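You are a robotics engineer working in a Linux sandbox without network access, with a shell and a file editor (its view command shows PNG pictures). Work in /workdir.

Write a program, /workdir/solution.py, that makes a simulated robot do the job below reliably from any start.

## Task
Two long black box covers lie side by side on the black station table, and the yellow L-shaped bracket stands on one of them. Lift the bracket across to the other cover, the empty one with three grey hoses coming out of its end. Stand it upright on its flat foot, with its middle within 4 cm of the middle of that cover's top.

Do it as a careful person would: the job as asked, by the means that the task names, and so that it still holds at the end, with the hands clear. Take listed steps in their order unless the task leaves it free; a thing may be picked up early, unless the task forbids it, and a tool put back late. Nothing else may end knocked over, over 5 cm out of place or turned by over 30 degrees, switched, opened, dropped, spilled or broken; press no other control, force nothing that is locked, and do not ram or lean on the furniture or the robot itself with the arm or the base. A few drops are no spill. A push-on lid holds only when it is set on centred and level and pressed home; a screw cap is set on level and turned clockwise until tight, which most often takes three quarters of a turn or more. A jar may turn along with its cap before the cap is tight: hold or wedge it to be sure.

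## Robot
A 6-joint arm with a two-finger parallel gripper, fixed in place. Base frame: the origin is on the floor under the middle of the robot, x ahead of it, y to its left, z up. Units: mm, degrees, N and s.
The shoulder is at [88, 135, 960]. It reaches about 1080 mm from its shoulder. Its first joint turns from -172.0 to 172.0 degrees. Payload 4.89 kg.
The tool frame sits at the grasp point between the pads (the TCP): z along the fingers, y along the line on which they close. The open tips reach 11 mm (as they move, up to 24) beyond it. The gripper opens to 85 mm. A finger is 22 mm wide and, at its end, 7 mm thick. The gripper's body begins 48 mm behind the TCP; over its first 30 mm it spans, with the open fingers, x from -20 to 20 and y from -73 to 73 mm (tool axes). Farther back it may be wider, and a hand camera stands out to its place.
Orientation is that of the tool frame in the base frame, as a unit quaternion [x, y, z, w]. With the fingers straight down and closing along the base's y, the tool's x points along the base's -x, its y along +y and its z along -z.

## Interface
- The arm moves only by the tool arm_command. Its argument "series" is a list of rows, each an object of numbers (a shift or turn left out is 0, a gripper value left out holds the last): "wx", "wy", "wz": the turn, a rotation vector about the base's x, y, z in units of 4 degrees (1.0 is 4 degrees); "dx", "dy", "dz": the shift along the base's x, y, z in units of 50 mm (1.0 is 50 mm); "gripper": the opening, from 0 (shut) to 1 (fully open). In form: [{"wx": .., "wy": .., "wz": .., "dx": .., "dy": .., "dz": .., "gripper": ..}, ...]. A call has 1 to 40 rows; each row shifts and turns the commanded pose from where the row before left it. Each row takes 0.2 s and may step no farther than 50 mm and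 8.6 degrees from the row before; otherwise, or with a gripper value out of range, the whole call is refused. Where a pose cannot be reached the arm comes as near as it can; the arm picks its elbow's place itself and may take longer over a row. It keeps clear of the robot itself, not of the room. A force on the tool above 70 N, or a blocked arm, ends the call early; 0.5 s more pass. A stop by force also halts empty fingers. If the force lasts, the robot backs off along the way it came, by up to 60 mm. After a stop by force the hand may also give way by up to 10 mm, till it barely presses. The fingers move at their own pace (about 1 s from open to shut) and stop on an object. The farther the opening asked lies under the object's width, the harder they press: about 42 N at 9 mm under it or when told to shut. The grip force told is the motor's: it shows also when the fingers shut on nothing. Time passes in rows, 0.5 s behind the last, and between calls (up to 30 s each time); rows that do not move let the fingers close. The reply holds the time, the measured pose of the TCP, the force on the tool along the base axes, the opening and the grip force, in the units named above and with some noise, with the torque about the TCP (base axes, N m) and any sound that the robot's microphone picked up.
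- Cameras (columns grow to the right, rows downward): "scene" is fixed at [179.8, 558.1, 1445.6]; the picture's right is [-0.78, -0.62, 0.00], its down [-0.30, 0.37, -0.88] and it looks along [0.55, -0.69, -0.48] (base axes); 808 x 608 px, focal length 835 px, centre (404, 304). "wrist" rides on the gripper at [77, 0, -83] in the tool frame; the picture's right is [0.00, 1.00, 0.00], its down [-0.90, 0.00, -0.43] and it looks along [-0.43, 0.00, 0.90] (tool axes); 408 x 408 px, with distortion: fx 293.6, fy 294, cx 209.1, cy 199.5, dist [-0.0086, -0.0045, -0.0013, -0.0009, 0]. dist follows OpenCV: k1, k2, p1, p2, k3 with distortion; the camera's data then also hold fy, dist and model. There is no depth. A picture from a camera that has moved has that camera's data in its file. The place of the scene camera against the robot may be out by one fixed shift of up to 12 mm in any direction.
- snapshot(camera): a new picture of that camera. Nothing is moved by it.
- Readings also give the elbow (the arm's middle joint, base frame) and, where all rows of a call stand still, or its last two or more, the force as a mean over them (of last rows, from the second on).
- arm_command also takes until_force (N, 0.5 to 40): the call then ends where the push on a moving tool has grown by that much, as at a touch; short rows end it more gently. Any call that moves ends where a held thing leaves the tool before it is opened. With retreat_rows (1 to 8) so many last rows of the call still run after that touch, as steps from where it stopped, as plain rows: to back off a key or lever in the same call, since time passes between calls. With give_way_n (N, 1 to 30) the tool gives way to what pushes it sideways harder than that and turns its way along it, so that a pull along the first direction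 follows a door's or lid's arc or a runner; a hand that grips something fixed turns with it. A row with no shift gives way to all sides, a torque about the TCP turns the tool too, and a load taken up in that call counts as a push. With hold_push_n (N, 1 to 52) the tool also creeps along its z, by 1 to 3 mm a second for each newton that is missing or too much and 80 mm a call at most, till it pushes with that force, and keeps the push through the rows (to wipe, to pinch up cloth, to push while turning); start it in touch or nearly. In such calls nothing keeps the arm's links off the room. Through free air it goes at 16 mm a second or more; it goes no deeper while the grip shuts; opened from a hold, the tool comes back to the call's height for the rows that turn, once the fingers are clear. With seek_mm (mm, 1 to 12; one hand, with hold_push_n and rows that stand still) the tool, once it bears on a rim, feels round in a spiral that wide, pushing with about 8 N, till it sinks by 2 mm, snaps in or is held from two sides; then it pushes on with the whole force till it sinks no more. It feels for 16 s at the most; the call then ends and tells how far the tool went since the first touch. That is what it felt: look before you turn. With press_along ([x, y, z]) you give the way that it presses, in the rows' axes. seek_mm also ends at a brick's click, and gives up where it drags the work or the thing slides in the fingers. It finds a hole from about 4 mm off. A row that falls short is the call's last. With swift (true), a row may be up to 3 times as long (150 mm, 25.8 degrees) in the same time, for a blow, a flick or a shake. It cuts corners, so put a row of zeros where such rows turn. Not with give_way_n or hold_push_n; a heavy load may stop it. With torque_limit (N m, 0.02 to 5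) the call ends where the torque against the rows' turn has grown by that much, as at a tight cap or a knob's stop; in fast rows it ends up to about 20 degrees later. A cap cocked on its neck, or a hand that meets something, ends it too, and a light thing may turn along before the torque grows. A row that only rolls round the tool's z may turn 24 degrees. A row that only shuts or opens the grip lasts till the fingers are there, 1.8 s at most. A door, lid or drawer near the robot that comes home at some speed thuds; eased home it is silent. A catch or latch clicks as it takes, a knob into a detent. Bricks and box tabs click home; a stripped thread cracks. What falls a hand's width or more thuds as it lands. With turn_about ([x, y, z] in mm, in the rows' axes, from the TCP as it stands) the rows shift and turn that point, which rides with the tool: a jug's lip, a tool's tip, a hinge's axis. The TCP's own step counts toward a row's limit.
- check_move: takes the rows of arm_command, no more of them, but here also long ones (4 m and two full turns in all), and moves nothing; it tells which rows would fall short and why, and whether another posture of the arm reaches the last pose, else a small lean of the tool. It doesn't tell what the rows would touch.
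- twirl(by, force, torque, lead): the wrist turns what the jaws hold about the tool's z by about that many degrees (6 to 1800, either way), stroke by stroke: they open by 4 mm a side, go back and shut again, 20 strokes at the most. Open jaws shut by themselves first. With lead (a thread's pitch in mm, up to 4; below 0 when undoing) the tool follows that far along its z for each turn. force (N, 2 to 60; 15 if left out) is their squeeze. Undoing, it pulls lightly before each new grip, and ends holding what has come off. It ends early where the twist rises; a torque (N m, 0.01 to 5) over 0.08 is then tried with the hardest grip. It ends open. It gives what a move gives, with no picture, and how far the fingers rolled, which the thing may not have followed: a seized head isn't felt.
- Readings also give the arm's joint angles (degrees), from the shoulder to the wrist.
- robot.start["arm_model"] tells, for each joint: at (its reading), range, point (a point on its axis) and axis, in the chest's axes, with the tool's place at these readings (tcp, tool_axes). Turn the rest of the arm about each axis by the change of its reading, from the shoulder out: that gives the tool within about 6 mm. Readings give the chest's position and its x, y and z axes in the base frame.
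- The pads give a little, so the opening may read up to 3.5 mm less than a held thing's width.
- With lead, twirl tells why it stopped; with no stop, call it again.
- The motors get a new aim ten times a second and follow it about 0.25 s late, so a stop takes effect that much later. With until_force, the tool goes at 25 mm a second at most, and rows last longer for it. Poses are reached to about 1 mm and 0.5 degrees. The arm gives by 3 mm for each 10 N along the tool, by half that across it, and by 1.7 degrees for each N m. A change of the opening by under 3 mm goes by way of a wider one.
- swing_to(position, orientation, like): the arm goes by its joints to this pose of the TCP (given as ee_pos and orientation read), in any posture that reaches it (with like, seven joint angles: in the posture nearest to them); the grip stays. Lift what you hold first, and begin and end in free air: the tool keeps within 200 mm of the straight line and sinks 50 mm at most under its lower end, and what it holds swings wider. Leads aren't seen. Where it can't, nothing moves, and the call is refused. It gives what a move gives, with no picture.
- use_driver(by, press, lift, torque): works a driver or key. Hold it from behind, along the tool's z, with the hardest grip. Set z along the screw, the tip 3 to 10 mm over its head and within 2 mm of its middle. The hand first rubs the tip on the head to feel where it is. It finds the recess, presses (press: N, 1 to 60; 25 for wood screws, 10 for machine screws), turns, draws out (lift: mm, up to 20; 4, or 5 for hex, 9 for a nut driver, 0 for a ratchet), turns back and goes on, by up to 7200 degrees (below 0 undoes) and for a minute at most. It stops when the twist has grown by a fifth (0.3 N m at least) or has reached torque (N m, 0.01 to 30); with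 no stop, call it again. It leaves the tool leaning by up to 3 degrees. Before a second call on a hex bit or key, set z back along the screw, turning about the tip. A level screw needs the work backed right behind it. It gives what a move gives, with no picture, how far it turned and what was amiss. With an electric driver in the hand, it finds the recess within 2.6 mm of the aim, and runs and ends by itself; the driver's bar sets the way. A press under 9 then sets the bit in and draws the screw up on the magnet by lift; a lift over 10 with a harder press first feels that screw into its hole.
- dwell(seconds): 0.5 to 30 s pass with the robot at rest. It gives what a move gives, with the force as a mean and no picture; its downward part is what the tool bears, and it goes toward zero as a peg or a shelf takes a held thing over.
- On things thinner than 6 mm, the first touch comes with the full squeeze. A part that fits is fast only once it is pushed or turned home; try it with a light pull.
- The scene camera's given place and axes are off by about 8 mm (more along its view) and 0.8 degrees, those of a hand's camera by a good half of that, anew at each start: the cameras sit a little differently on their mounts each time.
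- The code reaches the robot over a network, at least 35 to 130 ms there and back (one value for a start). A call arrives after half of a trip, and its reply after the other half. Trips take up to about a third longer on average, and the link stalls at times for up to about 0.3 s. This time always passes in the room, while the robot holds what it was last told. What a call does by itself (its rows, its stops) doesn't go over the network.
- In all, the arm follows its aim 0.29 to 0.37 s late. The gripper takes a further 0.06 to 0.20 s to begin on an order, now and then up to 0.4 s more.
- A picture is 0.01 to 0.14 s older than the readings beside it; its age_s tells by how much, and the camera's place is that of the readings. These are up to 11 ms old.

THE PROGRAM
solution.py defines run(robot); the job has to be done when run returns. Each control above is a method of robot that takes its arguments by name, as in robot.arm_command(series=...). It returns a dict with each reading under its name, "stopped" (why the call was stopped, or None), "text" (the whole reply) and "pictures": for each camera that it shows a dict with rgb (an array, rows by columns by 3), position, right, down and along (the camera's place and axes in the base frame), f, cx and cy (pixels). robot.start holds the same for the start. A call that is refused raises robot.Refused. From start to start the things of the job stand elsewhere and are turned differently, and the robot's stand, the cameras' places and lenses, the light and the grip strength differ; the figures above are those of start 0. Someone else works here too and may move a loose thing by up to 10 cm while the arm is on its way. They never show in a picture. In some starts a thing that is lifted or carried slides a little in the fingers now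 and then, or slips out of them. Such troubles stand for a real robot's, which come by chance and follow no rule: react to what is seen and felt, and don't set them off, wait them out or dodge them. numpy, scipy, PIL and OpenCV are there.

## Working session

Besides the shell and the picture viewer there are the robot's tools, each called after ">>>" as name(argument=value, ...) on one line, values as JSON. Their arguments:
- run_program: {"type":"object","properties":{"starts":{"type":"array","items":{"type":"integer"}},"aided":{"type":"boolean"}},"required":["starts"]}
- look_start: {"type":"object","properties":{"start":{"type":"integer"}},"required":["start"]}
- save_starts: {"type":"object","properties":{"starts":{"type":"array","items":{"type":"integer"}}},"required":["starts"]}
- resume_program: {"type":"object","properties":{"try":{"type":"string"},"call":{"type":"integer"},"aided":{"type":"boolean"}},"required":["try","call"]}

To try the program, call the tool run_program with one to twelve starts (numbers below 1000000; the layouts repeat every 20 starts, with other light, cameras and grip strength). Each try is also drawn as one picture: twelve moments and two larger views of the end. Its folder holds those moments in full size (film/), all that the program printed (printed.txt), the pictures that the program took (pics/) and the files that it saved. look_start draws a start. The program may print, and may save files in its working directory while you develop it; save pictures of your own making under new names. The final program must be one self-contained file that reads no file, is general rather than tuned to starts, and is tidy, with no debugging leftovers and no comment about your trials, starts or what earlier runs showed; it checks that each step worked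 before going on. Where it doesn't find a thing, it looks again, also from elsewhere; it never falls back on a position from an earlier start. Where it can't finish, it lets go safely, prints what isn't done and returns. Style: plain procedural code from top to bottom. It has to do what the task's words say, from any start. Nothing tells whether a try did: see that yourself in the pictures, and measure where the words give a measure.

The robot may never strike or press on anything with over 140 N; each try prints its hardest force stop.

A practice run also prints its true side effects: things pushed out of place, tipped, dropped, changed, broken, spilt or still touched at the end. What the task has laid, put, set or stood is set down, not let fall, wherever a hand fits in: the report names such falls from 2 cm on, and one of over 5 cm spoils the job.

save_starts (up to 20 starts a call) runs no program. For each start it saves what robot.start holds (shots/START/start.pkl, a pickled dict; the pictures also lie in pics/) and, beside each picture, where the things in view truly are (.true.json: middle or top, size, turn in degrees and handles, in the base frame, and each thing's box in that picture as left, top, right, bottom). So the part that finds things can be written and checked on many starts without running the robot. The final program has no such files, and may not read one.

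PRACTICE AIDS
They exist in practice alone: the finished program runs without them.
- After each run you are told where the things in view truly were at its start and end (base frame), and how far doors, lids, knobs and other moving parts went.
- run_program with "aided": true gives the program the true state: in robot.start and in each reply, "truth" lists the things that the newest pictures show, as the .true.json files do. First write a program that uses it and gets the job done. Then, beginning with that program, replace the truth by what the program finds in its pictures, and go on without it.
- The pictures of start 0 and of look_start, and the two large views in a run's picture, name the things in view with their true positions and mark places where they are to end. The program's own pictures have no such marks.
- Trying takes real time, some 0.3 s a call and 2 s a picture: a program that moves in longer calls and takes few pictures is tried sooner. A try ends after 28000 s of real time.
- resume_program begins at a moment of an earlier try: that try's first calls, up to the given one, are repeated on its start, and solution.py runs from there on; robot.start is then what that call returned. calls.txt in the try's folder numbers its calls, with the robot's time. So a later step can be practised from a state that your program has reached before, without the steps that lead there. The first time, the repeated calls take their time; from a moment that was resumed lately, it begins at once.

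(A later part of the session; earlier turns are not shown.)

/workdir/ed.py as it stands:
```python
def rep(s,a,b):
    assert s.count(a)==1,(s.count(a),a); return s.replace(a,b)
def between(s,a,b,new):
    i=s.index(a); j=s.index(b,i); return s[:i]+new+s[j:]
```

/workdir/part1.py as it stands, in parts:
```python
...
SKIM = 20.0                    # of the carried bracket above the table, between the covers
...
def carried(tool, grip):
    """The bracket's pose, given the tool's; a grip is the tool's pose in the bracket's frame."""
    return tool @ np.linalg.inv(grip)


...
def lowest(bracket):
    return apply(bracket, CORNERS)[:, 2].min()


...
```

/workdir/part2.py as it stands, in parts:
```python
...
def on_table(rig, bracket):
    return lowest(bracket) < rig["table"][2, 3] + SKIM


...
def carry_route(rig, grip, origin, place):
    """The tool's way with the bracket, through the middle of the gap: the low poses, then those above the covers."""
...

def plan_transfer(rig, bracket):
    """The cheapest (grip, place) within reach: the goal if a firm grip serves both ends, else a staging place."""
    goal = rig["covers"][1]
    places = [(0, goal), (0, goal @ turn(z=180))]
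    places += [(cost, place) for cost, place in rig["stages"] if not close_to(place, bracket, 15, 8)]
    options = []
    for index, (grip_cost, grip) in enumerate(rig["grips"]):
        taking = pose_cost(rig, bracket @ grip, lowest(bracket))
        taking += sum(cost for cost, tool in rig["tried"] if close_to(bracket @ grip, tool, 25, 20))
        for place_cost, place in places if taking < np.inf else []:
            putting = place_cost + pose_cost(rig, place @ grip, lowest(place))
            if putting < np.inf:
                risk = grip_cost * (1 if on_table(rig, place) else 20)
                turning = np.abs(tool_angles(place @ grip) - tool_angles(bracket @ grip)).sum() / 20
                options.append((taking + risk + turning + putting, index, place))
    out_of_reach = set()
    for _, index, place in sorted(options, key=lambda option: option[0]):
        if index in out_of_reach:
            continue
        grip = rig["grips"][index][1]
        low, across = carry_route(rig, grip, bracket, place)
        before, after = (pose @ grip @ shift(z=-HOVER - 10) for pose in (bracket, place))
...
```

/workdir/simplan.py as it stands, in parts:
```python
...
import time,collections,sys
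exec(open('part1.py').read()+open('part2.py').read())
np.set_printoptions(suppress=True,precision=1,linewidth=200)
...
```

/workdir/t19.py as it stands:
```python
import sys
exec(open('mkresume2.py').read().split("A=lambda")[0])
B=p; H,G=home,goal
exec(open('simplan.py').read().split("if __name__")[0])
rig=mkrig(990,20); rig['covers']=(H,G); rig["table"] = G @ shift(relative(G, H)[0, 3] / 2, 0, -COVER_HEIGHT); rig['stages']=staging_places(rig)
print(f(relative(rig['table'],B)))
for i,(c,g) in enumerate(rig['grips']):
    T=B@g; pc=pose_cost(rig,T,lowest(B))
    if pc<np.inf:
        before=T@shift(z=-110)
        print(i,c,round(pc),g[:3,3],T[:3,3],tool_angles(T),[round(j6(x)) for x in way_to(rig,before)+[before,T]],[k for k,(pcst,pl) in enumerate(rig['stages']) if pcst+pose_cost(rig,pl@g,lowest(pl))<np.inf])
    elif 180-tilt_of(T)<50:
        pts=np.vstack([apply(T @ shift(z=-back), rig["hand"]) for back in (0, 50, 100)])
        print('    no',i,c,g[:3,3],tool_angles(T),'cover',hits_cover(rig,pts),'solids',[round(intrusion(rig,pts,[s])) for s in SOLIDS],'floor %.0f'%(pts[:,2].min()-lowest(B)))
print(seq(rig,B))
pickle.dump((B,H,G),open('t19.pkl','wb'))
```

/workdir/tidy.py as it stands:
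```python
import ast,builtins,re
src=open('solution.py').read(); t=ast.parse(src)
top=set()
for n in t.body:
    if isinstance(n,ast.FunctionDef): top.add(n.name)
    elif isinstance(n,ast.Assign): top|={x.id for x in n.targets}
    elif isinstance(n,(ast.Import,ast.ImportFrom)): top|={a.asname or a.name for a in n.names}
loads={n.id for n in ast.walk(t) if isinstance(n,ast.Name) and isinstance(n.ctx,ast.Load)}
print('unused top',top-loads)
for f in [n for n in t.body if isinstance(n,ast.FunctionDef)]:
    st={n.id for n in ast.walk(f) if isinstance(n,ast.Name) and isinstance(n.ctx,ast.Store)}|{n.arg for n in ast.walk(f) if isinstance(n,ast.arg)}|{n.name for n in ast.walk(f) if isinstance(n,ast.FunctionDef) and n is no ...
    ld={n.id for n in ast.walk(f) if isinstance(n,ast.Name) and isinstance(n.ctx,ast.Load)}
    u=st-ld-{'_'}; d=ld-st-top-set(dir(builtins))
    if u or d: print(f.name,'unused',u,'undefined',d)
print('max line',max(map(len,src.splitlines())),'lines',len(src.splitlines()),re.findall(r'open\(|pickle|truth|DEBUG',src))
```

```bash
cd /workdir && python - <<'E'
from ed import *
s=open('part2.py').read()
s=rep(s,"""                risk = grip_cost * (1 if on_table(rig, place) else 20)
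""","""                risk = grip_cost * exposure(rig, grip, bracket, place) if grip_cost else 0
""")
s=rep(s,"def plan_transfer(",'''def exposure(rig, grip, origin, place):
    """How much a weak grip counts against a transfer: little close to the table, more the higher it goes."""
    if not on_table(rig, place):
        return 20.0
    heights = [lowest(carried(tool, grip)) - lowest(origin) for tool in carry_route(rig, grip, origin, place)[0]]
    return 1 + max(0.0, max(heights, default=0) - 2 * SKIM) / 10


def plan_transfer(''')
open('part2.py','w').write(s)
E
time python t19.py 027_start8015 51 54 | grep -v "    no" | cut -c1-200 | tail -1; time OMP_NUM_THREADS=1 python t24.py 150
```

```text
B -r^81> U -p> U -p15> goal
3 of 150 mean steps 3.05 high 8
((4, 87, 42, 4, 12), 2, 'T STUCK')
((4, 107, 46, 87, 0), 2, 'T STUCK')
((4, 265, -53, 118, 0), 3, 'T STUCK')
[('B -f^60> E', 5), ('B -r^60> U', 2), ('T -r^60> U', 1)]
real	0m8.993s
user	0m9.135s
sys	0m0.142s

real	2m42.045s
user	5m10.181s
sys	0m0.111s
```

```bash
cd /workdir && cat part1.py part2.py > solution.py; python tidy.py; cp solution.py clean_030.py; cp part1.py part1_v8.py; cp part2.py part2_v8.py
```

```text
unused top {'run'}
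max line 119 lines 951 []
```

>>> run_program(starts=[9004,9005,9006,9007,9008,9009,9010,9011,9012,9013,9014,9015])

```text
start 9004: the program ran to its end; ended at 67 s after 50 calls; force stops 0; side effects: none; picture: runs/030_start9004/film.png
truly, at the start (base frame, mm): yellow bracket middle [581.0, 89.0, 928.0], turned -86.0 degrees; right black cover top [990.0, -30.0, 880.0], turned 0.0 degrees
truly, at the end (base frame, mm): yellow bracket middle [996.0, -32.0, 928.0], turned 0.0 degrees; right black cover top [990.0, -30.0, 880.0], turned 0.0 degrees; top chuck jaw middle [880.0, 151.0, 849.0], slid to 0.0 (shut 0.0, open 12.0); left chuck jaw middle [854.0, 151.0, 804.0], slid to 0.0 (shut 0.0, open 12.0); right chuck jaw middle [907.0, 151.0, 804.0], slid to 0.0 (shut 0.0, open 12.0)
truly, parts that move: top chuck jaw slides from 0 (shut) to 12 (open) mm: 0 at the start, 0 to 0 on the way, 0 at the end; left chuck jaw slides from 0 (shut) to 12 (open) mm: 0 at the start, 0 to 0 on the way, 0 at the end; right chuck jaw slides from 0 (shut) to 12 (open) mm: 0 at the start, 0 to 0 on the way, 0 at the end
Done: the bracket stands 2 mm from the middle of the other cover.

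start 9005: the program ran to its end; ended at 65 s after 52 calls; force stops 0; side effects: none; picture: runs/030_start9005/film.png
truly, at the start (base frame, mm): yellow bracket middle [453.0, -312.0, 928.0], turned -180.0 degrees; right black cover top [644.0, -686.0, 880.0], turned -45.0 degrees; top chuck jaw middle [694.0, -480.0, 849.0], slid to 0.0 (shut 0.0, open 12.0); left chuck jaw middle [676.0, -461.0, 804.0], slid to 0.0 (shut 0.0, open 12.0)
truly, at the end (base frame, mm): yellow bracket middle [643.0, -685.0, 928.0], turned 135.0 degrees; right black cover top [644.0, -686.0, 880.0], turned -45.0 degrees; top chuck jaw middle [694.0, -480.0, 849.0], slid to 0.0 (shut 0.0, open 12.0); left chuck jaw middle [676.0, -461.0, 804.0], slid to 0.0 (shut 0.0, open 12.0); right chuck jaw middle [713.0, -499.0, 804.0], slid to 0.0 (shut 0.0, open 12.0)
truly, parts that move: top chuck jaw slides from 0 (shut) to 12 (open) mm: 0 at the start, 0 to 0 on the way, 0 at the end; left chuck jaw slides from 0 (shut) to 12 (open) mm: 0 at the start, 0 to 0 on the way, 0 at the end; right chuck jaw slides from 0 (shut) to 12 (open) mm: 0 at the start, 0 to 0 on the way, 0 at the end
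Done: the bracket stands 2 mm from the middle of the other cover.

start 9006: the program ran to its end; ended at 68 s after 56 calls; force stops 0; side effects: none; picture: runs/030_start9006/film.png
truly, at the start (base frame, mm): yellow bracket middle [652.0, 60.0, 928.0], turned 19.0 degrees; right black cover top [1040.0, -30.0, 880.0], turned 0.0 degrees
truly, at the end (base frame, mm): yellow bracket middle [1040.0, -30.0, 928.0], turned 0.0 degrees; right black cover top [1040.0, -30.0, 880.0], turned 0.0 degrees; top chuck jaw middle [930.0, 151.0, 849.0], slid to 0.0 (shut 0.0, open 12.0); left chuck jaw middle [904.0, 151.0, 804.0], slid to 0.0 (shut 0.0, open 12.0); right chuck jaw middle [957.0, 151.0, 804.0], slid to 0.0 (shut 0.0, open 12.0)
truly, parts that move: top chuck jaw slides from 0 (shut) to 12 (open) mm: 0 at the start, 0 to 0 on the way, 0 at the end; left chuck jaw slides from 0 (shut) to 12 (open) mm: 0 at the start, 0 to 0 on the way, 0 at the end; right chuck jaw slides from 0 (shut) to 12 (open) mm: 0 at the start, 0 to 0 on the way, 0 at the end
Done: the bracket stands 1 mm from the middle of the other cover.

start 9007: the program ran to its end; ended at 74 s after 75 calls; force stops 0; side effects: none; picture: runs/030_start9007/film.png
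truly, at the start (base frame, mm): yellow bracket middle [644.0, 98.0, 928.0], turned -123.0 degrees; right black cover top [1040.0, -30.0, 880.0], turned 0.0 degrees
truly, at the end (base frame, mm): yellow bracket middle [1037.0, -32.0, 928.0], turned 179.0 degrees; right black cover top [1040.0, -30.0, 880.0], turned 0.0 degrees; top chuck jaw middle [930.0, 151.0, 849.0], slid to 0.0 (shut 0.0, open 12.0); left chuck jaw middle [904.0, 151.0, 804.0], slid to 0.0 (shut 0.0, open 12.0); right chuck jaw middle [957.0, 151.0, 804.0], slid to 0.0 (shut 0.0, open 12.0)
truly, parts that move: top chuck jaw slides from 0 (shut) to 12 (open) mm: 0 at the start, 0 to 0 on the way, 0 at the end; left chuck jaw slides from 0 (shut) to 12 (open) mm: 0 at the start, 0 to 0 on the way, 0 at the end; right chuck jaw slides from 0 (shut) to 12 (open) mm: 0 at the start, 0 to 0 on the way, 0 at the end
Looking again: the bracket does not show where it was.
Done: the bracket stands 3 mm from the middle of the other cover.

start 9008: the program ran to its end; ended at 65 s after 50 calls; force stops 0; side effects: none; picture: runs/030_start9008/film.png
truly, at the start (base frame, mm): yellow bracket middle [597.0, 88.0, 928.0], turned 27.0 degrees; right black cover top [990.0, -30.0, 880.0], turned 0.0 degrees
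truly, at the end (base frame, mm): yellow bracket middle [989.0, -28.0, 928.0], turned -1.0 degrees; right black cover top [990.0, -30.0, 880.0], turned 0.0 degrees; top chuck jaw middle [880.0, 151.0, 849.0], slid to 0.0 (shut 0.0, open 12.0); left chuck jaw middle [854.0, 151.0, 804.0], slid to 0.0 (shut 0.0, open 12.0); right chuck jaw middle [907.0, 151.0, 804.0], slid to 0.0 (shut 0.0, open 12.0)
truly, parts that move: top chuck jaw slides from 0 (shut) to 12 (open) mm: 0 at the start, 0 to 0 on the way, 0 at the end; left chuck jaw slides from 0 (shut) to 12 (open) mm: 0 at the start, 0 to 0 on the way, 0 at the end; right chuck jaw slides from 0 (shut) to 12 (open) mm: 0 at the start, 0 to 0 on the way, 0 at the end
Done: the bracket stands 1 mm from the middle of the other cover.

start 9009: the program ran to its end; ended at 71 s after 60 calls; force stops 0; side effects: none; picture: runs/030_start9009/film.png
truly, at the start (base frame, mm): yellow bracket middle [657.0, 122.0, 928.0], turned 143.0 degrees; right black cover top [1040.0, -30.0, 880.0], turned 0.0 degrees; brass spigot middle [453.0, -410.0, 783.0], turned 0.0 degrees; steel spigot middle [381.0, -410.0, 783.0], turned 0.0 degrees; brass spigot middle [525.0, -410.0, 783.0], turned 0.0 degrees; parts pallet middle [525.0, -378.0, 765.0], turned 0.0 degrees; steel spigot middle [453.0, -478.0, 783.0], turned 0.0 degrees; steel spigot middle [381.0, -478.0, 783.0], turned 0.0 degrees
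truly, at the end (base frame, mm): yellow bracket middle [1041.0, -29.0, 928.0], turned -180.0 degrees; right black cover top [1040.0, -30.0, 880.0], turned 0.0 degrees; top chuck jaw middle [930.0, 151.0, 849.0], slid to 0.0 (shut 0.0, open 12.0); left chuck jaw middle [904.0, 151.0, 804.0], slid to 0.0 (shut 0.0, open 12.0); right chuck jaw middle [957.0, 151.0, 804.0], slid to 0.0 (shut 0.0, open 12.0)
truly, parts that move: top chuck jaw slides from 0 (shut) to 12 (open) mm: 0 at the start, 0 to 0 on the way, 0 at the end; left chuck jaw slides from 0 (shut) to 12 (open) mm: 0 at the start, 0 to 0 on the way, 0 at the end; right chuck jaw slides from 0 (shut) to 12 (open) mm: 0 at the start, 0 to 0 on the way, 0 at the end
Done: the bracket stands 2 mm from the middle of the other cover.

start 9010: the program ran to its end; ended at 66 s after 50 calls; force stops 0; side effects: none; picture: runs/030_start9010/film.png
truly, at the start (base frame, mm): yellow bracket middle [635.0, 101.0, 928.0], turned -71.0 degrees; right black cover top [990.0, -30.0, 880.0], turned 0.0 degrees
truly, at the end (base frame, mm): yellow bracket middle [990.0, -32.0, 928.0], turned 0.0 degrees; right black cover top [990.0, -30.0, 880.0], turned 0.0 degrees; top chuck jaw middle [880.0, 151.0, 849.0], slid to 0.0 (shut 0.0, open 12.0); left chuck jaw middle [854.0, 151.0, 804.0], slid to 0.0 (shut 0.0, open 12.0); right chuck jaw middle [907.0, 151.0, 804.0], slid to 0.0 (shut 0.0, open 12.0)
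truly, parts that move: top chuck jaw slides from 0 (shut) to 12 (open) mm: 0 at the start, 0 to 0 on the way, 0 at the end; left chuck jaw slides from 0 (shut) to 12 (open) mm: 0 at the start, 0 to 0 on the way, 0 at the end; right chuck jaw slides from 0 (shut) to 12 (open) mm: 0 at the start, 0 to 0 on the way, 0 at the end
Done: the bracket stands 2 mm from the middle of the other cover.

start 9011: the program ran to its end; ended at 67 s after 52 calls; force stops 0; side effects: none; picture: runs/030_start9011/film.png
truly, at the start (base frame, mm): yellow bracket middle [644.0, 138.0, 928.0], turned -87.0 degrees; right black cover top [990.0, -30.0, 880.0], turned 0.0 degrees; top chuck jaw middle [880.0, 151.0, 849.0], slid to 0.0 (shut 0.0, open 12.0); left chuck jaw middle [854.0, 151.0, 804.0], slid to 0.0 (shut 0.0, open 12.0); right chuck jaw middle [907.0, 151.0, 804.0], slid to 0.0 (shut 0.0, open 12.0)
truly, at the end (base frame, mm): yellow bracket middle [989.0, -33.0, 928.0], turned 1.0 degrees; right black cover top [990.0, -30.0, 880.0], turned 0.0 degrees; top chuck jaw middle [880.0, 151.0, 849.0], slid to 0.0 (shut 0.0, open 12.0); left chuck jaw middle [854.0, 151.0, 804.0], slid to 0.0 (shut 0.0, open 12.0); right chuck jaw middle [907.0, 151.0, 804.0], slid to 0.0 (shut 0.0, open 12.0)
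truly, parts that move: top chuck jaw slides from 0 (shut) to 12 (open) mm: 0 at the start, 0 to 0 on the way, 0 at the end; left chuck jaw slides from 0 (shut) to 12 (open) mm: 0 at the start, 0 to 0 on the way, 0 at the end; right chuck jaw slides from 0 (shut) to 12 (open) mm: 0 at the start, 0 to 0 on the way, 0 at the end
Done: the bracket stands 2 mm from the middle of the other cover.

start 9012: the program ran to its end; ended at 67 s after 57 calls; force stops 0; side effects: none; picture: runs/030_start9012/film.png
truly, at the start (base frame, mm): yellow bracket middle [331.0, 421.0, 928.0], turned 47.0 degrees; right black cover top [686.0, 643.0, 880.0], turned 45.0 degrees
truly, at the end (base frame, mm): yellow bracket middle [689.0, 644.0, 928.0], turned 44.0 degrees; right black cover top [686.0, 643.0, 880.0], turned 45.0 degrees; top chuck jaw middle [480.0, 694.0, 849.0], slid to 0.0 (shut 0.0, open 12.0); left chuck jaw middle [462.0, 675.0, 804.0], slid to 0.0 (shut 0.0, open 12.0); right chuck jaw middle [499.0, 713.0, 804.0], slid to 0.0 (shut 0.0, open 12.0)
truly, parts that move: top chuck jaw slides from 0 (shut) to 12 (open) mm: 0 at the start, 0 to 0 on the way, 0 at the end; right chuck jaw slides from 0 (shut) to 12 (open) mm: 0 at the start, 0 to 0 on the way, 0 at the end; left chuck jaw slides from 0 (shut) to 12 (open) mm: 0 at the start, 0 to 0 on the way, 0 at the end
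Looking again: the bracket does not show where it was.
Done: the bracket stands 2 mm from the middle of the other cover.

start 9013: the program ran to its end; ended at 78 s after 68 calls; force stops 0; side effects: none; picture: runs/030_start9013/film.png
truly, at the start (base frame, mm): yellow bracket middle [331.0, 465.0, 928.0], turned -29.0 degrees; right black cover top [686.0, 643.0, 880.0], turned 45.0 degrees; parts pallet middle [568.0, 33.0, 765.0], turned 45.0 degrees; brass spigot middle [590.0, 11.0, 783.0], turned 45.0 degrees; brass spigot middle [540.0, -40.0, 783.0], turned 45.0 degrees; steel spigot middle [639.0, -37.0, 783.0], turned 45.0 degrees; white nylon block middle [733.0, 285.0, 758.0], turned 47.0 degrees; steel spigot middle [489.0, -91.0, 783.0], turned 45.0 degrees; steel spigot middle [588.0, -88.0, 783.0], turned 45.0 degrees
truly, at the end (base frame, mm): yellow bracket middle [688.0, 643.0, 928.0], turned -134.0 degrees; right black cover top [686.0, 643.0, 880.0], turned 45.0 degrees; top chuck jaw middle [480.0, 694.0, 849.0], slid to 0.0 (shut 0.0, open 12.0); left chuck jaw middle [462.0, 675.0, 804.0], slid to 0.0 (shut 0.0, open 12.0); right chuck jaw middle [499.0, 713.0, 804.0], slid to 0.0 (shut 0.0, open 12.0)
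truly, parts that move: top chuck jaw slides from 0 (shut) to 12 (open) mm: 0 at the start, 0 to 0 on the way, 0 at the end; left chuck jaw slides from 0 (shut) to 12 (open) mm: 0 at the start, 0 to 0 on the way, 0 at the end; right chuck jaw slides from 0 (shut) to 12 (open) mm: 0 at the start, 0 to 0 on the way, 0 at the end
Looking again: the bracket does not show where it was.
Done: the bracket stands 0 mm from the middle of the other cover.

start 9014: the program ran to its end; ended at 78 s after 65 calls; force stops 0; side effects: none; picture: runs/030_start9014/film.png
truly, at the start (base frame, mm): yellow bracket middle [621.0, 122.0, 928.0], turned 55.0 degrees; right black cover top [990.0, 20.0, 880.0], turned 0.0 degrees
truly, at the end (base frame, mm): yellow bracket middle [988.0, 22.0, 928.0], turned 1.0 degrees; right black cover top [990.0, 20.0, 880.0], turned 0.0 degrees; top chuck jaw middle [880.0, 201.0, 849.0], slid to 0.0 (shut 0.0, open 12.0); left chuck jaw middle [854.0, 201.0, 804.0], slid to 0.0 (shut 0.0, open 12.0); right chuck jaw middle [907.0, 201.0, 804.0], slid to 0.0 (shut 0.0, open 12.0)
truly, parts that move: top chuck jaw slides from 0 (shut) to 12 (open) mm: 0 at the start, 0 to 0 on the way, 0 at the end; left chuck jaw slides from 0 (shut) to 12 (open) mm: 0 at the start, 0 to 0 on the way, 0 at the end; right chuck jaw slides from 0 (shut) to 12 (open) mm: 0 at the start, 0 to 0 on the way, 0 at the end
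Looking again: the bracket does not show where it was.
Done: the bracket stands 2 mm from the middle of the other cover.

start 9015: the program ran to its end; ended at 126 s after 104 calls; force stops 0; side effects: none; picture: runs/030_start9015/film.png
truly, at the start (base frame, mm): yellow bracket middle [638.0, 140.0, 928.0], turned -79.0 degrees; right black cover top [990.0, -30.0, 880.0], turned 0.0 degrees
truly, at the end (base frame, mm): yellow bracket middle [990.0, -32.0, 928.0], turned 1.0 degrees; right black cover top [990.0, -30.0, 880.0], turned 0.0 degrees; top chuck jaw middle [880.0, 151.0, 849.0], slid to 0.0 (shut 0.0, open 12.0); left chuck jaw middle [854.0, 151.0, 804.0], slid to 0.0 (shut 0.0, open 12.0); right chuck jaw middle [907.0, 151.0, 804.0], slid to 0.0 (shut 0.0, open 12.0)
truly, parts that move: top chuck jaw slides from 0 (shut) to 12 (open) mm: 0 at the start, 0 to 0 on the way, 0 at the end; left chuck jaw slides from 0 (shut) to 12 (open) mm: 0 at the start, 0 to 0 on the way, 0 at the end; right chuck jaw slides from 0 (shut) to 12 (open) mm: 0 at the start, 0 to 0 on the way, 0 at the end
Correcting: the bracket has moved in the fingers.
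Looking again: the bracket moved in the fingers and was put back down.
Looking again: the fingers do not bear the bracket after the lift.
Done: the bracket stands 2 mm from the middle of the other cover.
```

>>> run_program(starts=[9016,9017,9018,9019,9020,9021,9022,9023,9024,9025,9026,9027])

```text
start 9016: the program ran to its end; ended at 64 s after 48 calls; force stops 0; side effects: none; picture: runs/031_start9016/film.png
truly, at the start (base frame, mm): yellow bracket middle [629.0, 188.0, 928.0], turned 176.0 degrees; right black cover top [990.0, 20.0, 880.0], turned 0.0 degrees; top chuck jaw middle [880.0, 201.0, 849.0], slid to 0.0 (shut 0.0, open 12.0); left chuck jaw middle [854.0, 201.0, 804.0], slid to 0.0 (shut 0.0, open 12.0); right chuck jaw middle [907.0, 201.0, 804.0], slid to 0.0 (shut 0.0, open 12.0)
truly, at the end (base frame, mm): yellow bracket middle [991.0, 19.0, 928.0], turned -180.0 degrees; right black cover top [990.0, 20.0, 880.0], turned 0.0 degrees; top chuck jaw middle [880.0, 201.0, 849.0], slid to 0.0 (shut 0.0, open 12.0); left chuck jaw middle [854.0, 201.0, 804.0], slid to 0.0 (shut 0.0, open 12.0); right chuck jaw middle [907.0, 201.0, 804.0], slid to 0.0 (shut 0.0, open 12.0)
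truly, parts that move: top chuck jaw slides from 0 (shut) to 12 (open) mm: 0 at the start, 0 to 0 on the way, 0 at the end; left chuck jaw slides from 0 (shut) to 12 (open) mm: 0 at the start, 0 to 0 on the way, 0 at the end; right chuck jaw slides from 0 (shut) to 12 (open) mm: 0 at the start, 0 to 0 on the way, 0 at the end
Done: the bracket stands 1 mm from the middle of the other cover.

start 9017: the program ran to its end; ended at 72 s after 59 calls; force stops 0; side effects: none; picture: runs/031_start9017/film.png
truly, at the start (base frame, mm): yellow bracket middle [305.0, 490.0, 928.0], turned 73.0 degrees; right black cover top [686.0, 643.0, 880.0], turned 45.0 degrees; brass spigot middle [590.0, 10.0, 783.0], turned 45.0 degrees; steel spigot middle [639.0, -38.0, 783.0], turned 45.0 degrees; parts pallet middle [568.0, 33.0, 765.0], turned 45.0 degrees; brass spigot middle [540.0, -40.0, 783.0], turned 45.0 degrees; steel spigot middle [588.0, -89.0, 783.0], turned 45.0 degrees; steel spigot middle [489.0, -91.0, 783.0], turned 45.0 degrees; steel spigot middle [537.0, -139.0, 783.0], turned 45.0 degrees; hand brush middle [502.0, -233.0, 789.0], turned 135.0 degrees; rusty spigot middle [863.0, 127.0, 765.0], turned 45.0 degrees
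truly, at the end (base frame, mm): yellow bracket middle [685.0, 643.0, 928.0], turned 46.0 degrees; right black cover top [686.0, 643.0, 880.0], turned 45.0 degrees; top chuck jaw middle [480.0, 694.0, 849.0], slid to 0.0 (shut 0.0, open 12.0); left chuck jaw middle [462.0, 675.0, 804.0], slid to 0.0 (shut 0.0, open 12.0); right chuck jaw middle [499.0, 712.0, 804.0], slid to 0.0 (shut 0.0, open 12.0)
truly, parts that move: top chuck jaw slides from 0 (shut) to 12 (open) mm: 0 at the start, 0 to 0 on the way, 0 at the end; left chuck jaw slides from 0 (shut) to 12 (open) mm: 0 at the start, 0 to 0 on the way, 0 at the end; right chuck jaw slides from 0 (shut) to 12 (open) mm: 0 at the start, 0 to 0 on the way, 0 at the end
Looking again: the bracket does not show where it was.
Done: the bracket stands 1 mm from the middle of the other cover.

start 9018: the program ran to its end; ended at 66 s after 50 calls; force stops 0; side effects: none; picture: runs/031_start9018/film.png
truly, at the start (base frame, mm): yellow bracket middle [638.0, 108.0, 928.0], turned 106.0 degrees; right black cover top [990.0, -30.0, 880.0], turned 0.0 degrees
truly, at the end (base frame, mm): yellow bracket middle [989.0, -30.0, 928.0], turned 180.0 degrees; right black cover top [990.0, -30.0, 880.0], turned 0.0 degrees; top chuck jaw middle [880.0, 151.0, 849.0], slid to 0.0 (shut 0.0, open 12.0); left chuck jaw middle [854.0, 151.0, 804.0], slid to 0.0 (shut 0.0, open 12.0); right chuck jaw middle [907.0, 151.0, 804.0], slid to 0.0 (shut 0.0, open 12.0)
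truly, parts that move: top chuck jaw slides from 0 (shut) to 12 (open) mm: 0 at the start, 0 to 0 on the way, 0 at the end; left chuck jaw slides from 0 (shut) to 12 (open) mm: 0 at the start, 0 to 0 on the way, 0 at the end; right chuck jaw slides from 0 (shut) to 12 (open) mm: 0 at the start, 0 to 0 on the way, 0 at the end
Done: the bracket stands 2 mm from the middle of the other cover.

start 9019: the program ran to its end; ended at 65 s after 50 calls; force stops 0; side effects: none; picture: runs/031_start9019/film.png
truly, at the start (base frame, mm): yellow bracket middle [484.0, -313.0, 928.0], turned 139.0 degrees; right black cover top [644.0, -686.0, 880.0], turned -45.0 degrees; brass spigot middle [11.0, -590.0, 783.0], turned -45.0 degrees; brass spigot middle [-40.0, -540.0, 783.0], turned -45.0 degrees; parts pallet middle [33.0, -568.0, 765.0], turned -45.0 degrees; steel spigot middle [-91.0, -489.0, 783.0], turned -45.0 degrees; steel spigot middle [-37.0, -639.0, 783.0], turned -45.0 degrees; steel spigot middle [-88.0, -588.0, 783.0], turned -45.0 degrees; steel spigot middle [-139.0, -537.0, 783.0], turned -45.0 degrees; hand brush middle [-232.0, -503.0, 789.0], turned 45.0 degrees
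truly, at the end (base frame, mm): yellow bracket middle [642.0, -684.0, 928.0], turned 134.0 degrees; right black cover top [644.0, -686.0, 880.0], turned -45.0 degrees; top chuck jaw middle [694.0, -480.0, 849.0], slid to 0.0 (shut 0.0, open 12.0); left chuck jaw middle [676.0, -461.0, 804.0], slid to 0.0 (shut 0.0, open 12.0); right chuck jaw middle [713.0, -499.0, 804.0], slid to 0.0 (shut 0.0, open 12.0)
truly, parts that move: top chuck jaw slides from 0 (shut) to 12 (open) mm: 0 at the start, 0 to 0 on the way, 0 at the end; left chuck jaw slides from 0 (shut) to 12 (open) mm: 0 at the start, 0 to 0 on the way, 0 at the end; right chuck jaw slides from 0 (shut) to 12 (open) mm: 0 at the start, 0 to 0 on the way, 0 at the end
Done: the bracket stands 3 mm from the middle of the other cover.

start 9020: the program ran to its end; ended at 79 s after 68 calls; force stops 0; side effects: none; picture: runs/031_start9020/film.png
truly, at the start (base frame, mm): yellow bracket middle [569.0, 107.0, 928.0], turned 102.0 degrees; right black cover top [990.0, -30.0, 880.0], turned 0.0 degrees
truly, at the end (base frame, mm): yellow bracket middle [990.0, -31.0, 928.0], turned 180.0 degrees; right black cover top [990.0, -30.0, 880.0], turned 0.0 degrees; top chuck jaw middle [880.0, 151.0, 849.0], slid to 0.0 (shut 0.0, open 12.0); left chuck jaw middle [854.0, 151.0, 804.0], slid to 0.0 (shut 0.0, open 12.0); right chuck jaw middle [907.0, 151.0, 804.0], slid to 0.0 (shut 0.0, open 12.0)
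truly, parts that move: top chuck jaw slides from 0 (shut) to 12 (open) mm: 0 at the start, 0 to 0 on the way, 0 at the end; right chuck jaw slides from 0 (shut) to 12 (open) mm: 0 at the start, 0 to 0 on the way, 0 at the end; left chuck jaw slides from 0 (shut) to 12 (open) mm: 0 at the start, 0 to 0 on the way, 0 at the end
Looking again: the bracket does not show where it was.
Done: the bracket stands 1 mm from the middle of the other cover.

start 9021: the program ran to its end; ended at 68 s after 52 calls; force stops 0; side effects: none; picture: runs/031_start9021/film.png
truly, at the start (base frame, mm): yellow bracket middle [498.0, -310.0, 928.0], turned -93.0 degrees; right black cover top [644.0, -686.0, 880.0], turned -45.0 degrees; top chuck jaw middle [694.0, -480.0, 849.0], slid to 0.0 (shut 0.0, open 12.0)
truly, at the end (base frame, mm): yellow bracket middle [641.0, -686.0, 928.0], turned -46.0 degrees; right black cover top [644.0, -686.0, 880.0], turned -45.0 degrees; top chuck jaw middle [694.0, -480.0, 849.0], slid to 0.0 (shut 0.0, open 12.0); left chuck jaw middle [676.0, -461.0, 804.0], slid to 0.0 (shut 0.0, open 12.0); right chuck jaw middle [713.0, -499.0, 804.0], slid to 0.0 (shut 0.0, open 12.0)
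truly, parts that move: top chuck jaw slides from 0 (shut) to 12 (open) mm: 0 at the start, 0 to 0 on the way, 0 at the end; left chuck jaw slides from 0 (shut) to 12 (open) mm: 0 at the start, 0 to 0 on the way, 0 at the end; right chuck jaw slides from 0 (shut) to 12 (open) mm: 0 at the start, 0 to 0 on the way, 0 at the end
Done: the bracket stands 2 mm from the middle of the other cover.

start 9022: the program ran to its end; ended at 70 s after 50 calls; force stops 0; side effects: none; picture: runs/031_start9022/film.png
truly, at the start (base frame, mm): yellow bracket middle [630.0, 126.0, 928.0], turned 13.0 degrees; right black cover top [990.0, 20.0, 880.0], turned 0.0 degrees; top chuck jaw middle [880.0, 201.0, 849.0], slid to 0.0 (shut 0.0, open 12.0); left chuck jaw middle [854.0, 201.0, 804.0], slid to 0.0 (shut 0.0, open 12.0)
truly, at the end (base frame, mm): yellow bracket middle [989.0, 22.0, 928.0], turned 0.0 degrees; right black cover top [990.0, 20.0, 880.0], turned 0.0 degrees; top chuck jaw middle [880.0, 201.0, 849.0], slid to 0.0 (shut 0.0, open 12.0); left chuck jaw middle [854.0, 201.0, 804.0], slid to 0.0 (shut 0.0, open 12.0); right chuck jaw middle [907.0, 201.0, 804.0], slid to 0.0 (shut 0.0, open 12.0)
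truly, parts that move: top chuck jaw slides from 0 (shut) to 12 (open) mm: 0 at the start, 0 to 0 on the way, 0 at the end; left chuck jaw slides from 0 (shut) to 12 (open) mm: 0 at the start, 0 to 0 on the way, 0 at the end; right chuck jaw slides from 0 (shut) to 12 (open) mm: 0 at the start, 0 to 0 on the way, 0 at the end
Done: the bracket stands 1 mm from the middle of the other cover.

start 9023: the program ran to its end; ended at 71 s after 60 calls; force stops 0; side effects: none; picture: runs/031_start9023/film.png
truly, at the start (base frame, mm): yellow bracket middle [668.0, 136.0, 928.0], turned 114.0 degrees; right black cover top [1040.0, 20.0, 880.0], turned 0.0 degrees
truly, at the end (base frame, mm): yellow bracket middle [1040.0, 22.0, 928.0], turned 180.0 degrees; right black cover top [1040.0, 20.0, 880.0], turned 0.0 degrees; top chuck jaw middle [930.0, 201.0, 849.0], slid to 0.0 (shut 0.0, open 12.0); left chuck jaw middle [904.0, 201.0, 804.0], slid to 0.0 (shut 0.0, open 12.0); right chuck jaw middle [957.0, 201.0, 804.0], slid to 0.0 (shut 0.0, open 12.0)
truly, parts that move: top chuck jaw slides from 0 (shut) to 12 (open) mm: 0 at the start, 0 to 0 on the way, 0 at the end; left chuck jaw slides from 0 (shut) to 12 (open) mm: 0 at the start, 0 to 0 on the way, 0 at the end; right chuck jaw slides from 0 (shut) to 12 (open) mm: 0 at the start, 0 to 0 on the way, 0 at the end
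Done: the bracket stands 2 mm from the middle of the other cover.

start 9024: the program ran to its end; ended at 67 s after 50 calls; force stops 0; side effects: none; picture: runs/031_start9024/film.png
truly, at the start (base frame, mm): yellow bracket middle [581.0, 89.0, 928.0], turned -86.0 degrees; right black cover top [990.0, -30.0, 880.0], turned 0.0 degrees; steel spigot middle [331.0, -410.0, 783.0], turned 0.0 degrees; brass spigot middle [403.0, -410.0, 783.0], turned 0.0 degrees; brass spigot middle [475.0, -410.0, 783.0], turned 0.0 degrees; hand brush middle [241.0, -520.0, 789.0], turned 90.0 degrees; steel spigot middle [331.0, -478.0, 783.0], turned 0.0 degrees; parts pallet middle [475.0, -378.0, 765.0], turned 0.0 degrees; steel spigot middle [403.0, -478.0, 783.0], turned 0.0 degrees
truly, at the end (base frame, mm): yellow bracket middle [987.0, -32.0, 928.0], turned 0.0 degrees; right black cover top [990.0, -30.0, 880.0], turned 0.0 degrees; top chuck jaw middle [880.0, 151.0, 849.0], slid to 0.0 (shut 0.0, open 12.0); left chuck jaw middle [854.0, 151.0, 804.0], slid to 0.0 (shut 0.0, open 12.0); right chuck jaw middle [907.0, 151.0, 804.0], slid to 0.0 (shut 0.0, open 12.0)
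truly, parts that move: top chuck jaw slides from 0 (shut) to 12 (open) mm: 0 at the start, 0 to 0 on the way, 0 at the end; right chuck jaw slides from 0 (shut) to 12 (open) mm: 0 at the start, 0 to 0 on the way, 0 at the end; left chuck jaw slides from 0 (shut) to 12 (open) mm: 0 at the start, 0 to 0 on the way, 0 at the end
Done: the bracket stands 2 mm from the middle of the other cover.

start 9025: the program ran to its end; ended at 69 s after 52 calls; force stops 0; side effects: none; picture: runs/031_start9025/film.png
truly, at the start (base frame, mm): yellow bracket middle [453.0, -312.0, 928.0], turned -180.0 degrees; right black cover top [644.0, -686.0, 880.0], turned -45.0 degrees; top chuck jaw middle [694.0, -480.0, 849.0], slid to 0.0 (shut 0.0, open 12.0); left chuck jaw middle [676.0, -461.0, 804.0], slid to 0.0 (shut 0.0, open 12.0)
truly, at the end (base frame, mm): yellow bracket middle [641.0, -685.0, 928.0], turned 136.0 degrees; right black cover top [644.0, -686.0, 880.0], turned -45.0 degrees; top chuck jaw middle [694.0, -480.0, 849.0], slid to 0.0 (shut 0.0, open 12.0); left chuck jaw middle [676.0, -461.0, 804.0], slid to 0.0 (shut 0.0, open 12.0); right chuck jaw middle [713.0, -499.0, 804.0], slid to 0.0 (shut 0.0, open 12.0)
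truly, parts that move: top chuck jaw slides from 0 (shut) to 12 (open) mm: 0 at the start, 0 to 0 on the way, 0 at the end; left chuck jaw slides from 0 (shut) to 12 (open) mm: 0 at the start, 0 to 0 on the way, 0 at the end; right chuck jaw slides from 0 (shut) to 12 (open) mm: 0 at the start, 0 to 0 on the way, 0 at the end
Done: the bracket stands 2 mm from the middle of the other cover.

start 9026: the program ran to its end; ended at 67 s after 54 calls; force stops 0; side effects: none; picture: runs/031_start9026/film.png
truly, at the start (base frame, mm): yellow bracket middle [652.0, 60.0, 928.0], turned 19.0 degrees; right black cover top [1040.0, -30.0, 880.0], turned 0.0 degrees
truly, at the end (base frame, mm): yellow bracket middle [1039.0, -32.0, 928.0], turned 0.0 degrees; right black cover top [1040.0, -30.0, 880.0], turned 0.0 degrees; top chuck jaw middle [930.0, 151.0, 849.0], slid to 0.0 (shut 0.0, open 12.0); left chuck jaw middle [904.0, 151.0, 804.0], slid to 0.0 (shut 0.0, open 12.0); right chuck jaw middle [957.0, 151.0, 804.0], slid to 0.0 (shut 0.0, open 12.0)
truly, parts that move: top chuck jaw slides from 0 (shut) to 12 (open) mm: 0 at the start, 0 to 0 on the way, 0 at the end; right chuck jaw slides from 0 (shut) to 12 (open) mm: 0 at the start, 0 to 0 on the way, 0 at the end; left chuck jaw slides from 0 (shut) to 12 (open) mm: 0 at the start, 0 to 0 on the way, 0 at the end
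Done: the bracket stands 1 mm from the middle of the other cover.

start 9027: the program ran to its end; ended at 68 s after 59 calls; force stops 0; side effects: none; picture: runs/031_start9027/film.png
truly, at the start (base frame, mm): yellow bracket middle [644.0, 98.0, 928.0], turned -123.0 degrees; right black cover top [1040.0, -30.0, 880.0], turned 0.0 degrees
truly, at the end (base frame, mm): yellow bracket middle [1040.0, -32.0, 928.0], turned -180.0 degrees; right black cover top [1040.0, -30.0, 880.0], turned 0.0 degrees; top chuck jaw middle [930.0, 151.0, 849.0], slid to 0.0 (shut 0.0, open 12.0); left chuck jaw middle [904.0, 151.0, 804.0], slid to 0.0 (shut 0.0, open 12.0); right chuck jaw middle [957.0, 151.0, 804.0], slid to 0.0 (shut 0.0, open 12.0)
truly, parts that move: top chuck jaw slides from 0 (shut) to 12 (open) mm: 0 at the start, 0 to 0 on the way, 0 at the end; left chuck jaw slides from 0 (shut) to 12 (open) mm: 0 at the start, 0 to 0 on the way, 0 at the end; right chuck jaw slides from 0 (shut) to 12 (open) mm: 0 at the start, 0 to 0 on the way, 0 at the end
Done: the bracket stands 1 mm from the middle of the other cover.
```

View /workdir/runs/030_start9015/film.png

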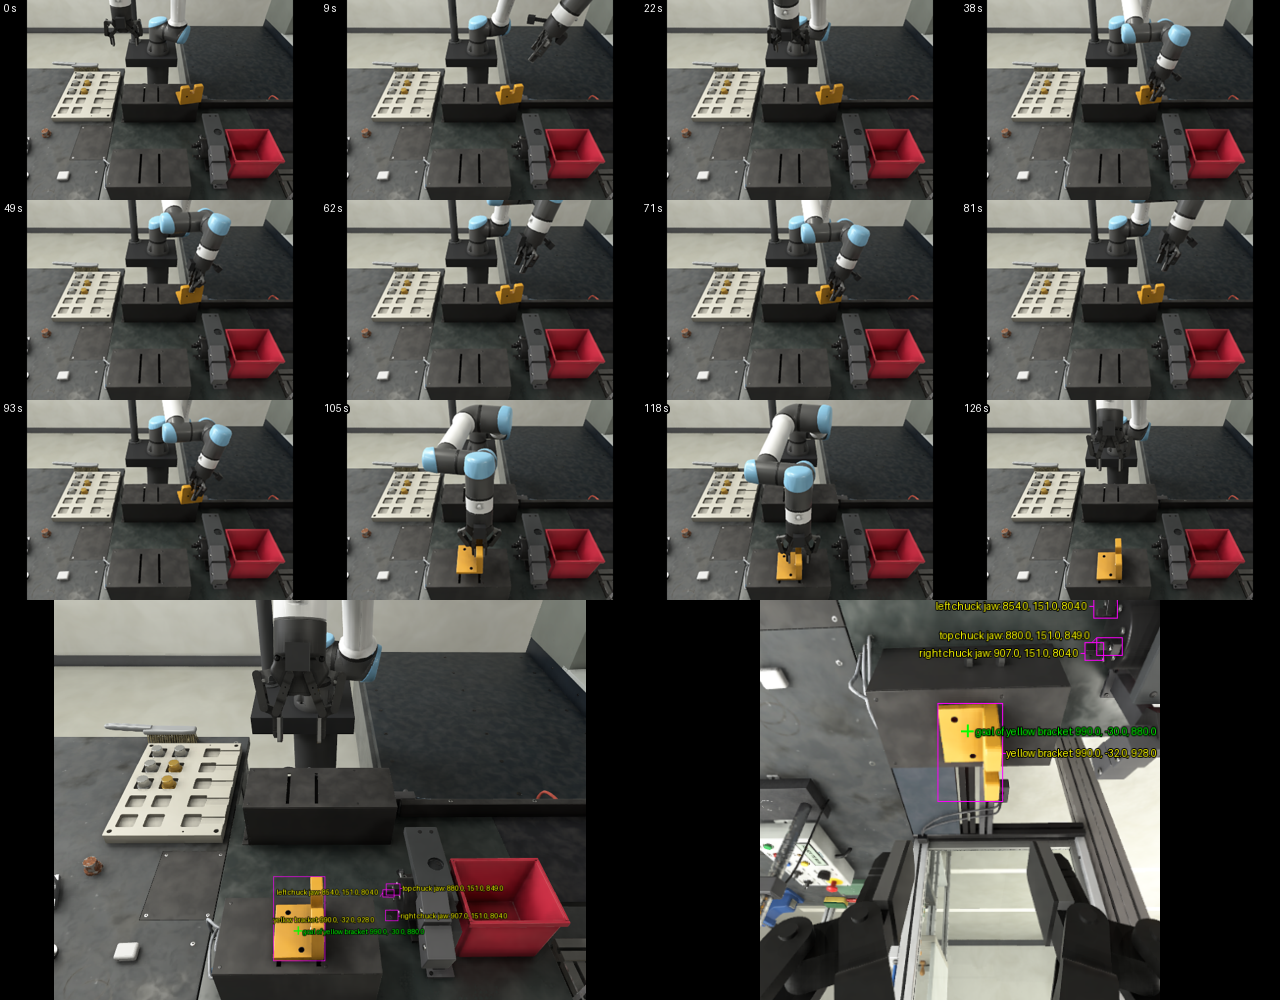

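```bash
cd /workdir && cmp solution.py runs/031_start9027/solution.py && cmp solution.py runs/030_start9004/solution.py && echo identical; python tidy.py; grep -nE "open\(|pickle|truth|import " solution.py
```

```text
identical
unused top {'run'}
max line 119 lines 951 []
8:import itertools
10:import cv2
11:import numpy as np
12:from scipy.ndimage import gaussian_filter1d, map_coordinates
13:from scipy.optimize import least_squares
14:from scipy.spatial.transform import Rotation
```

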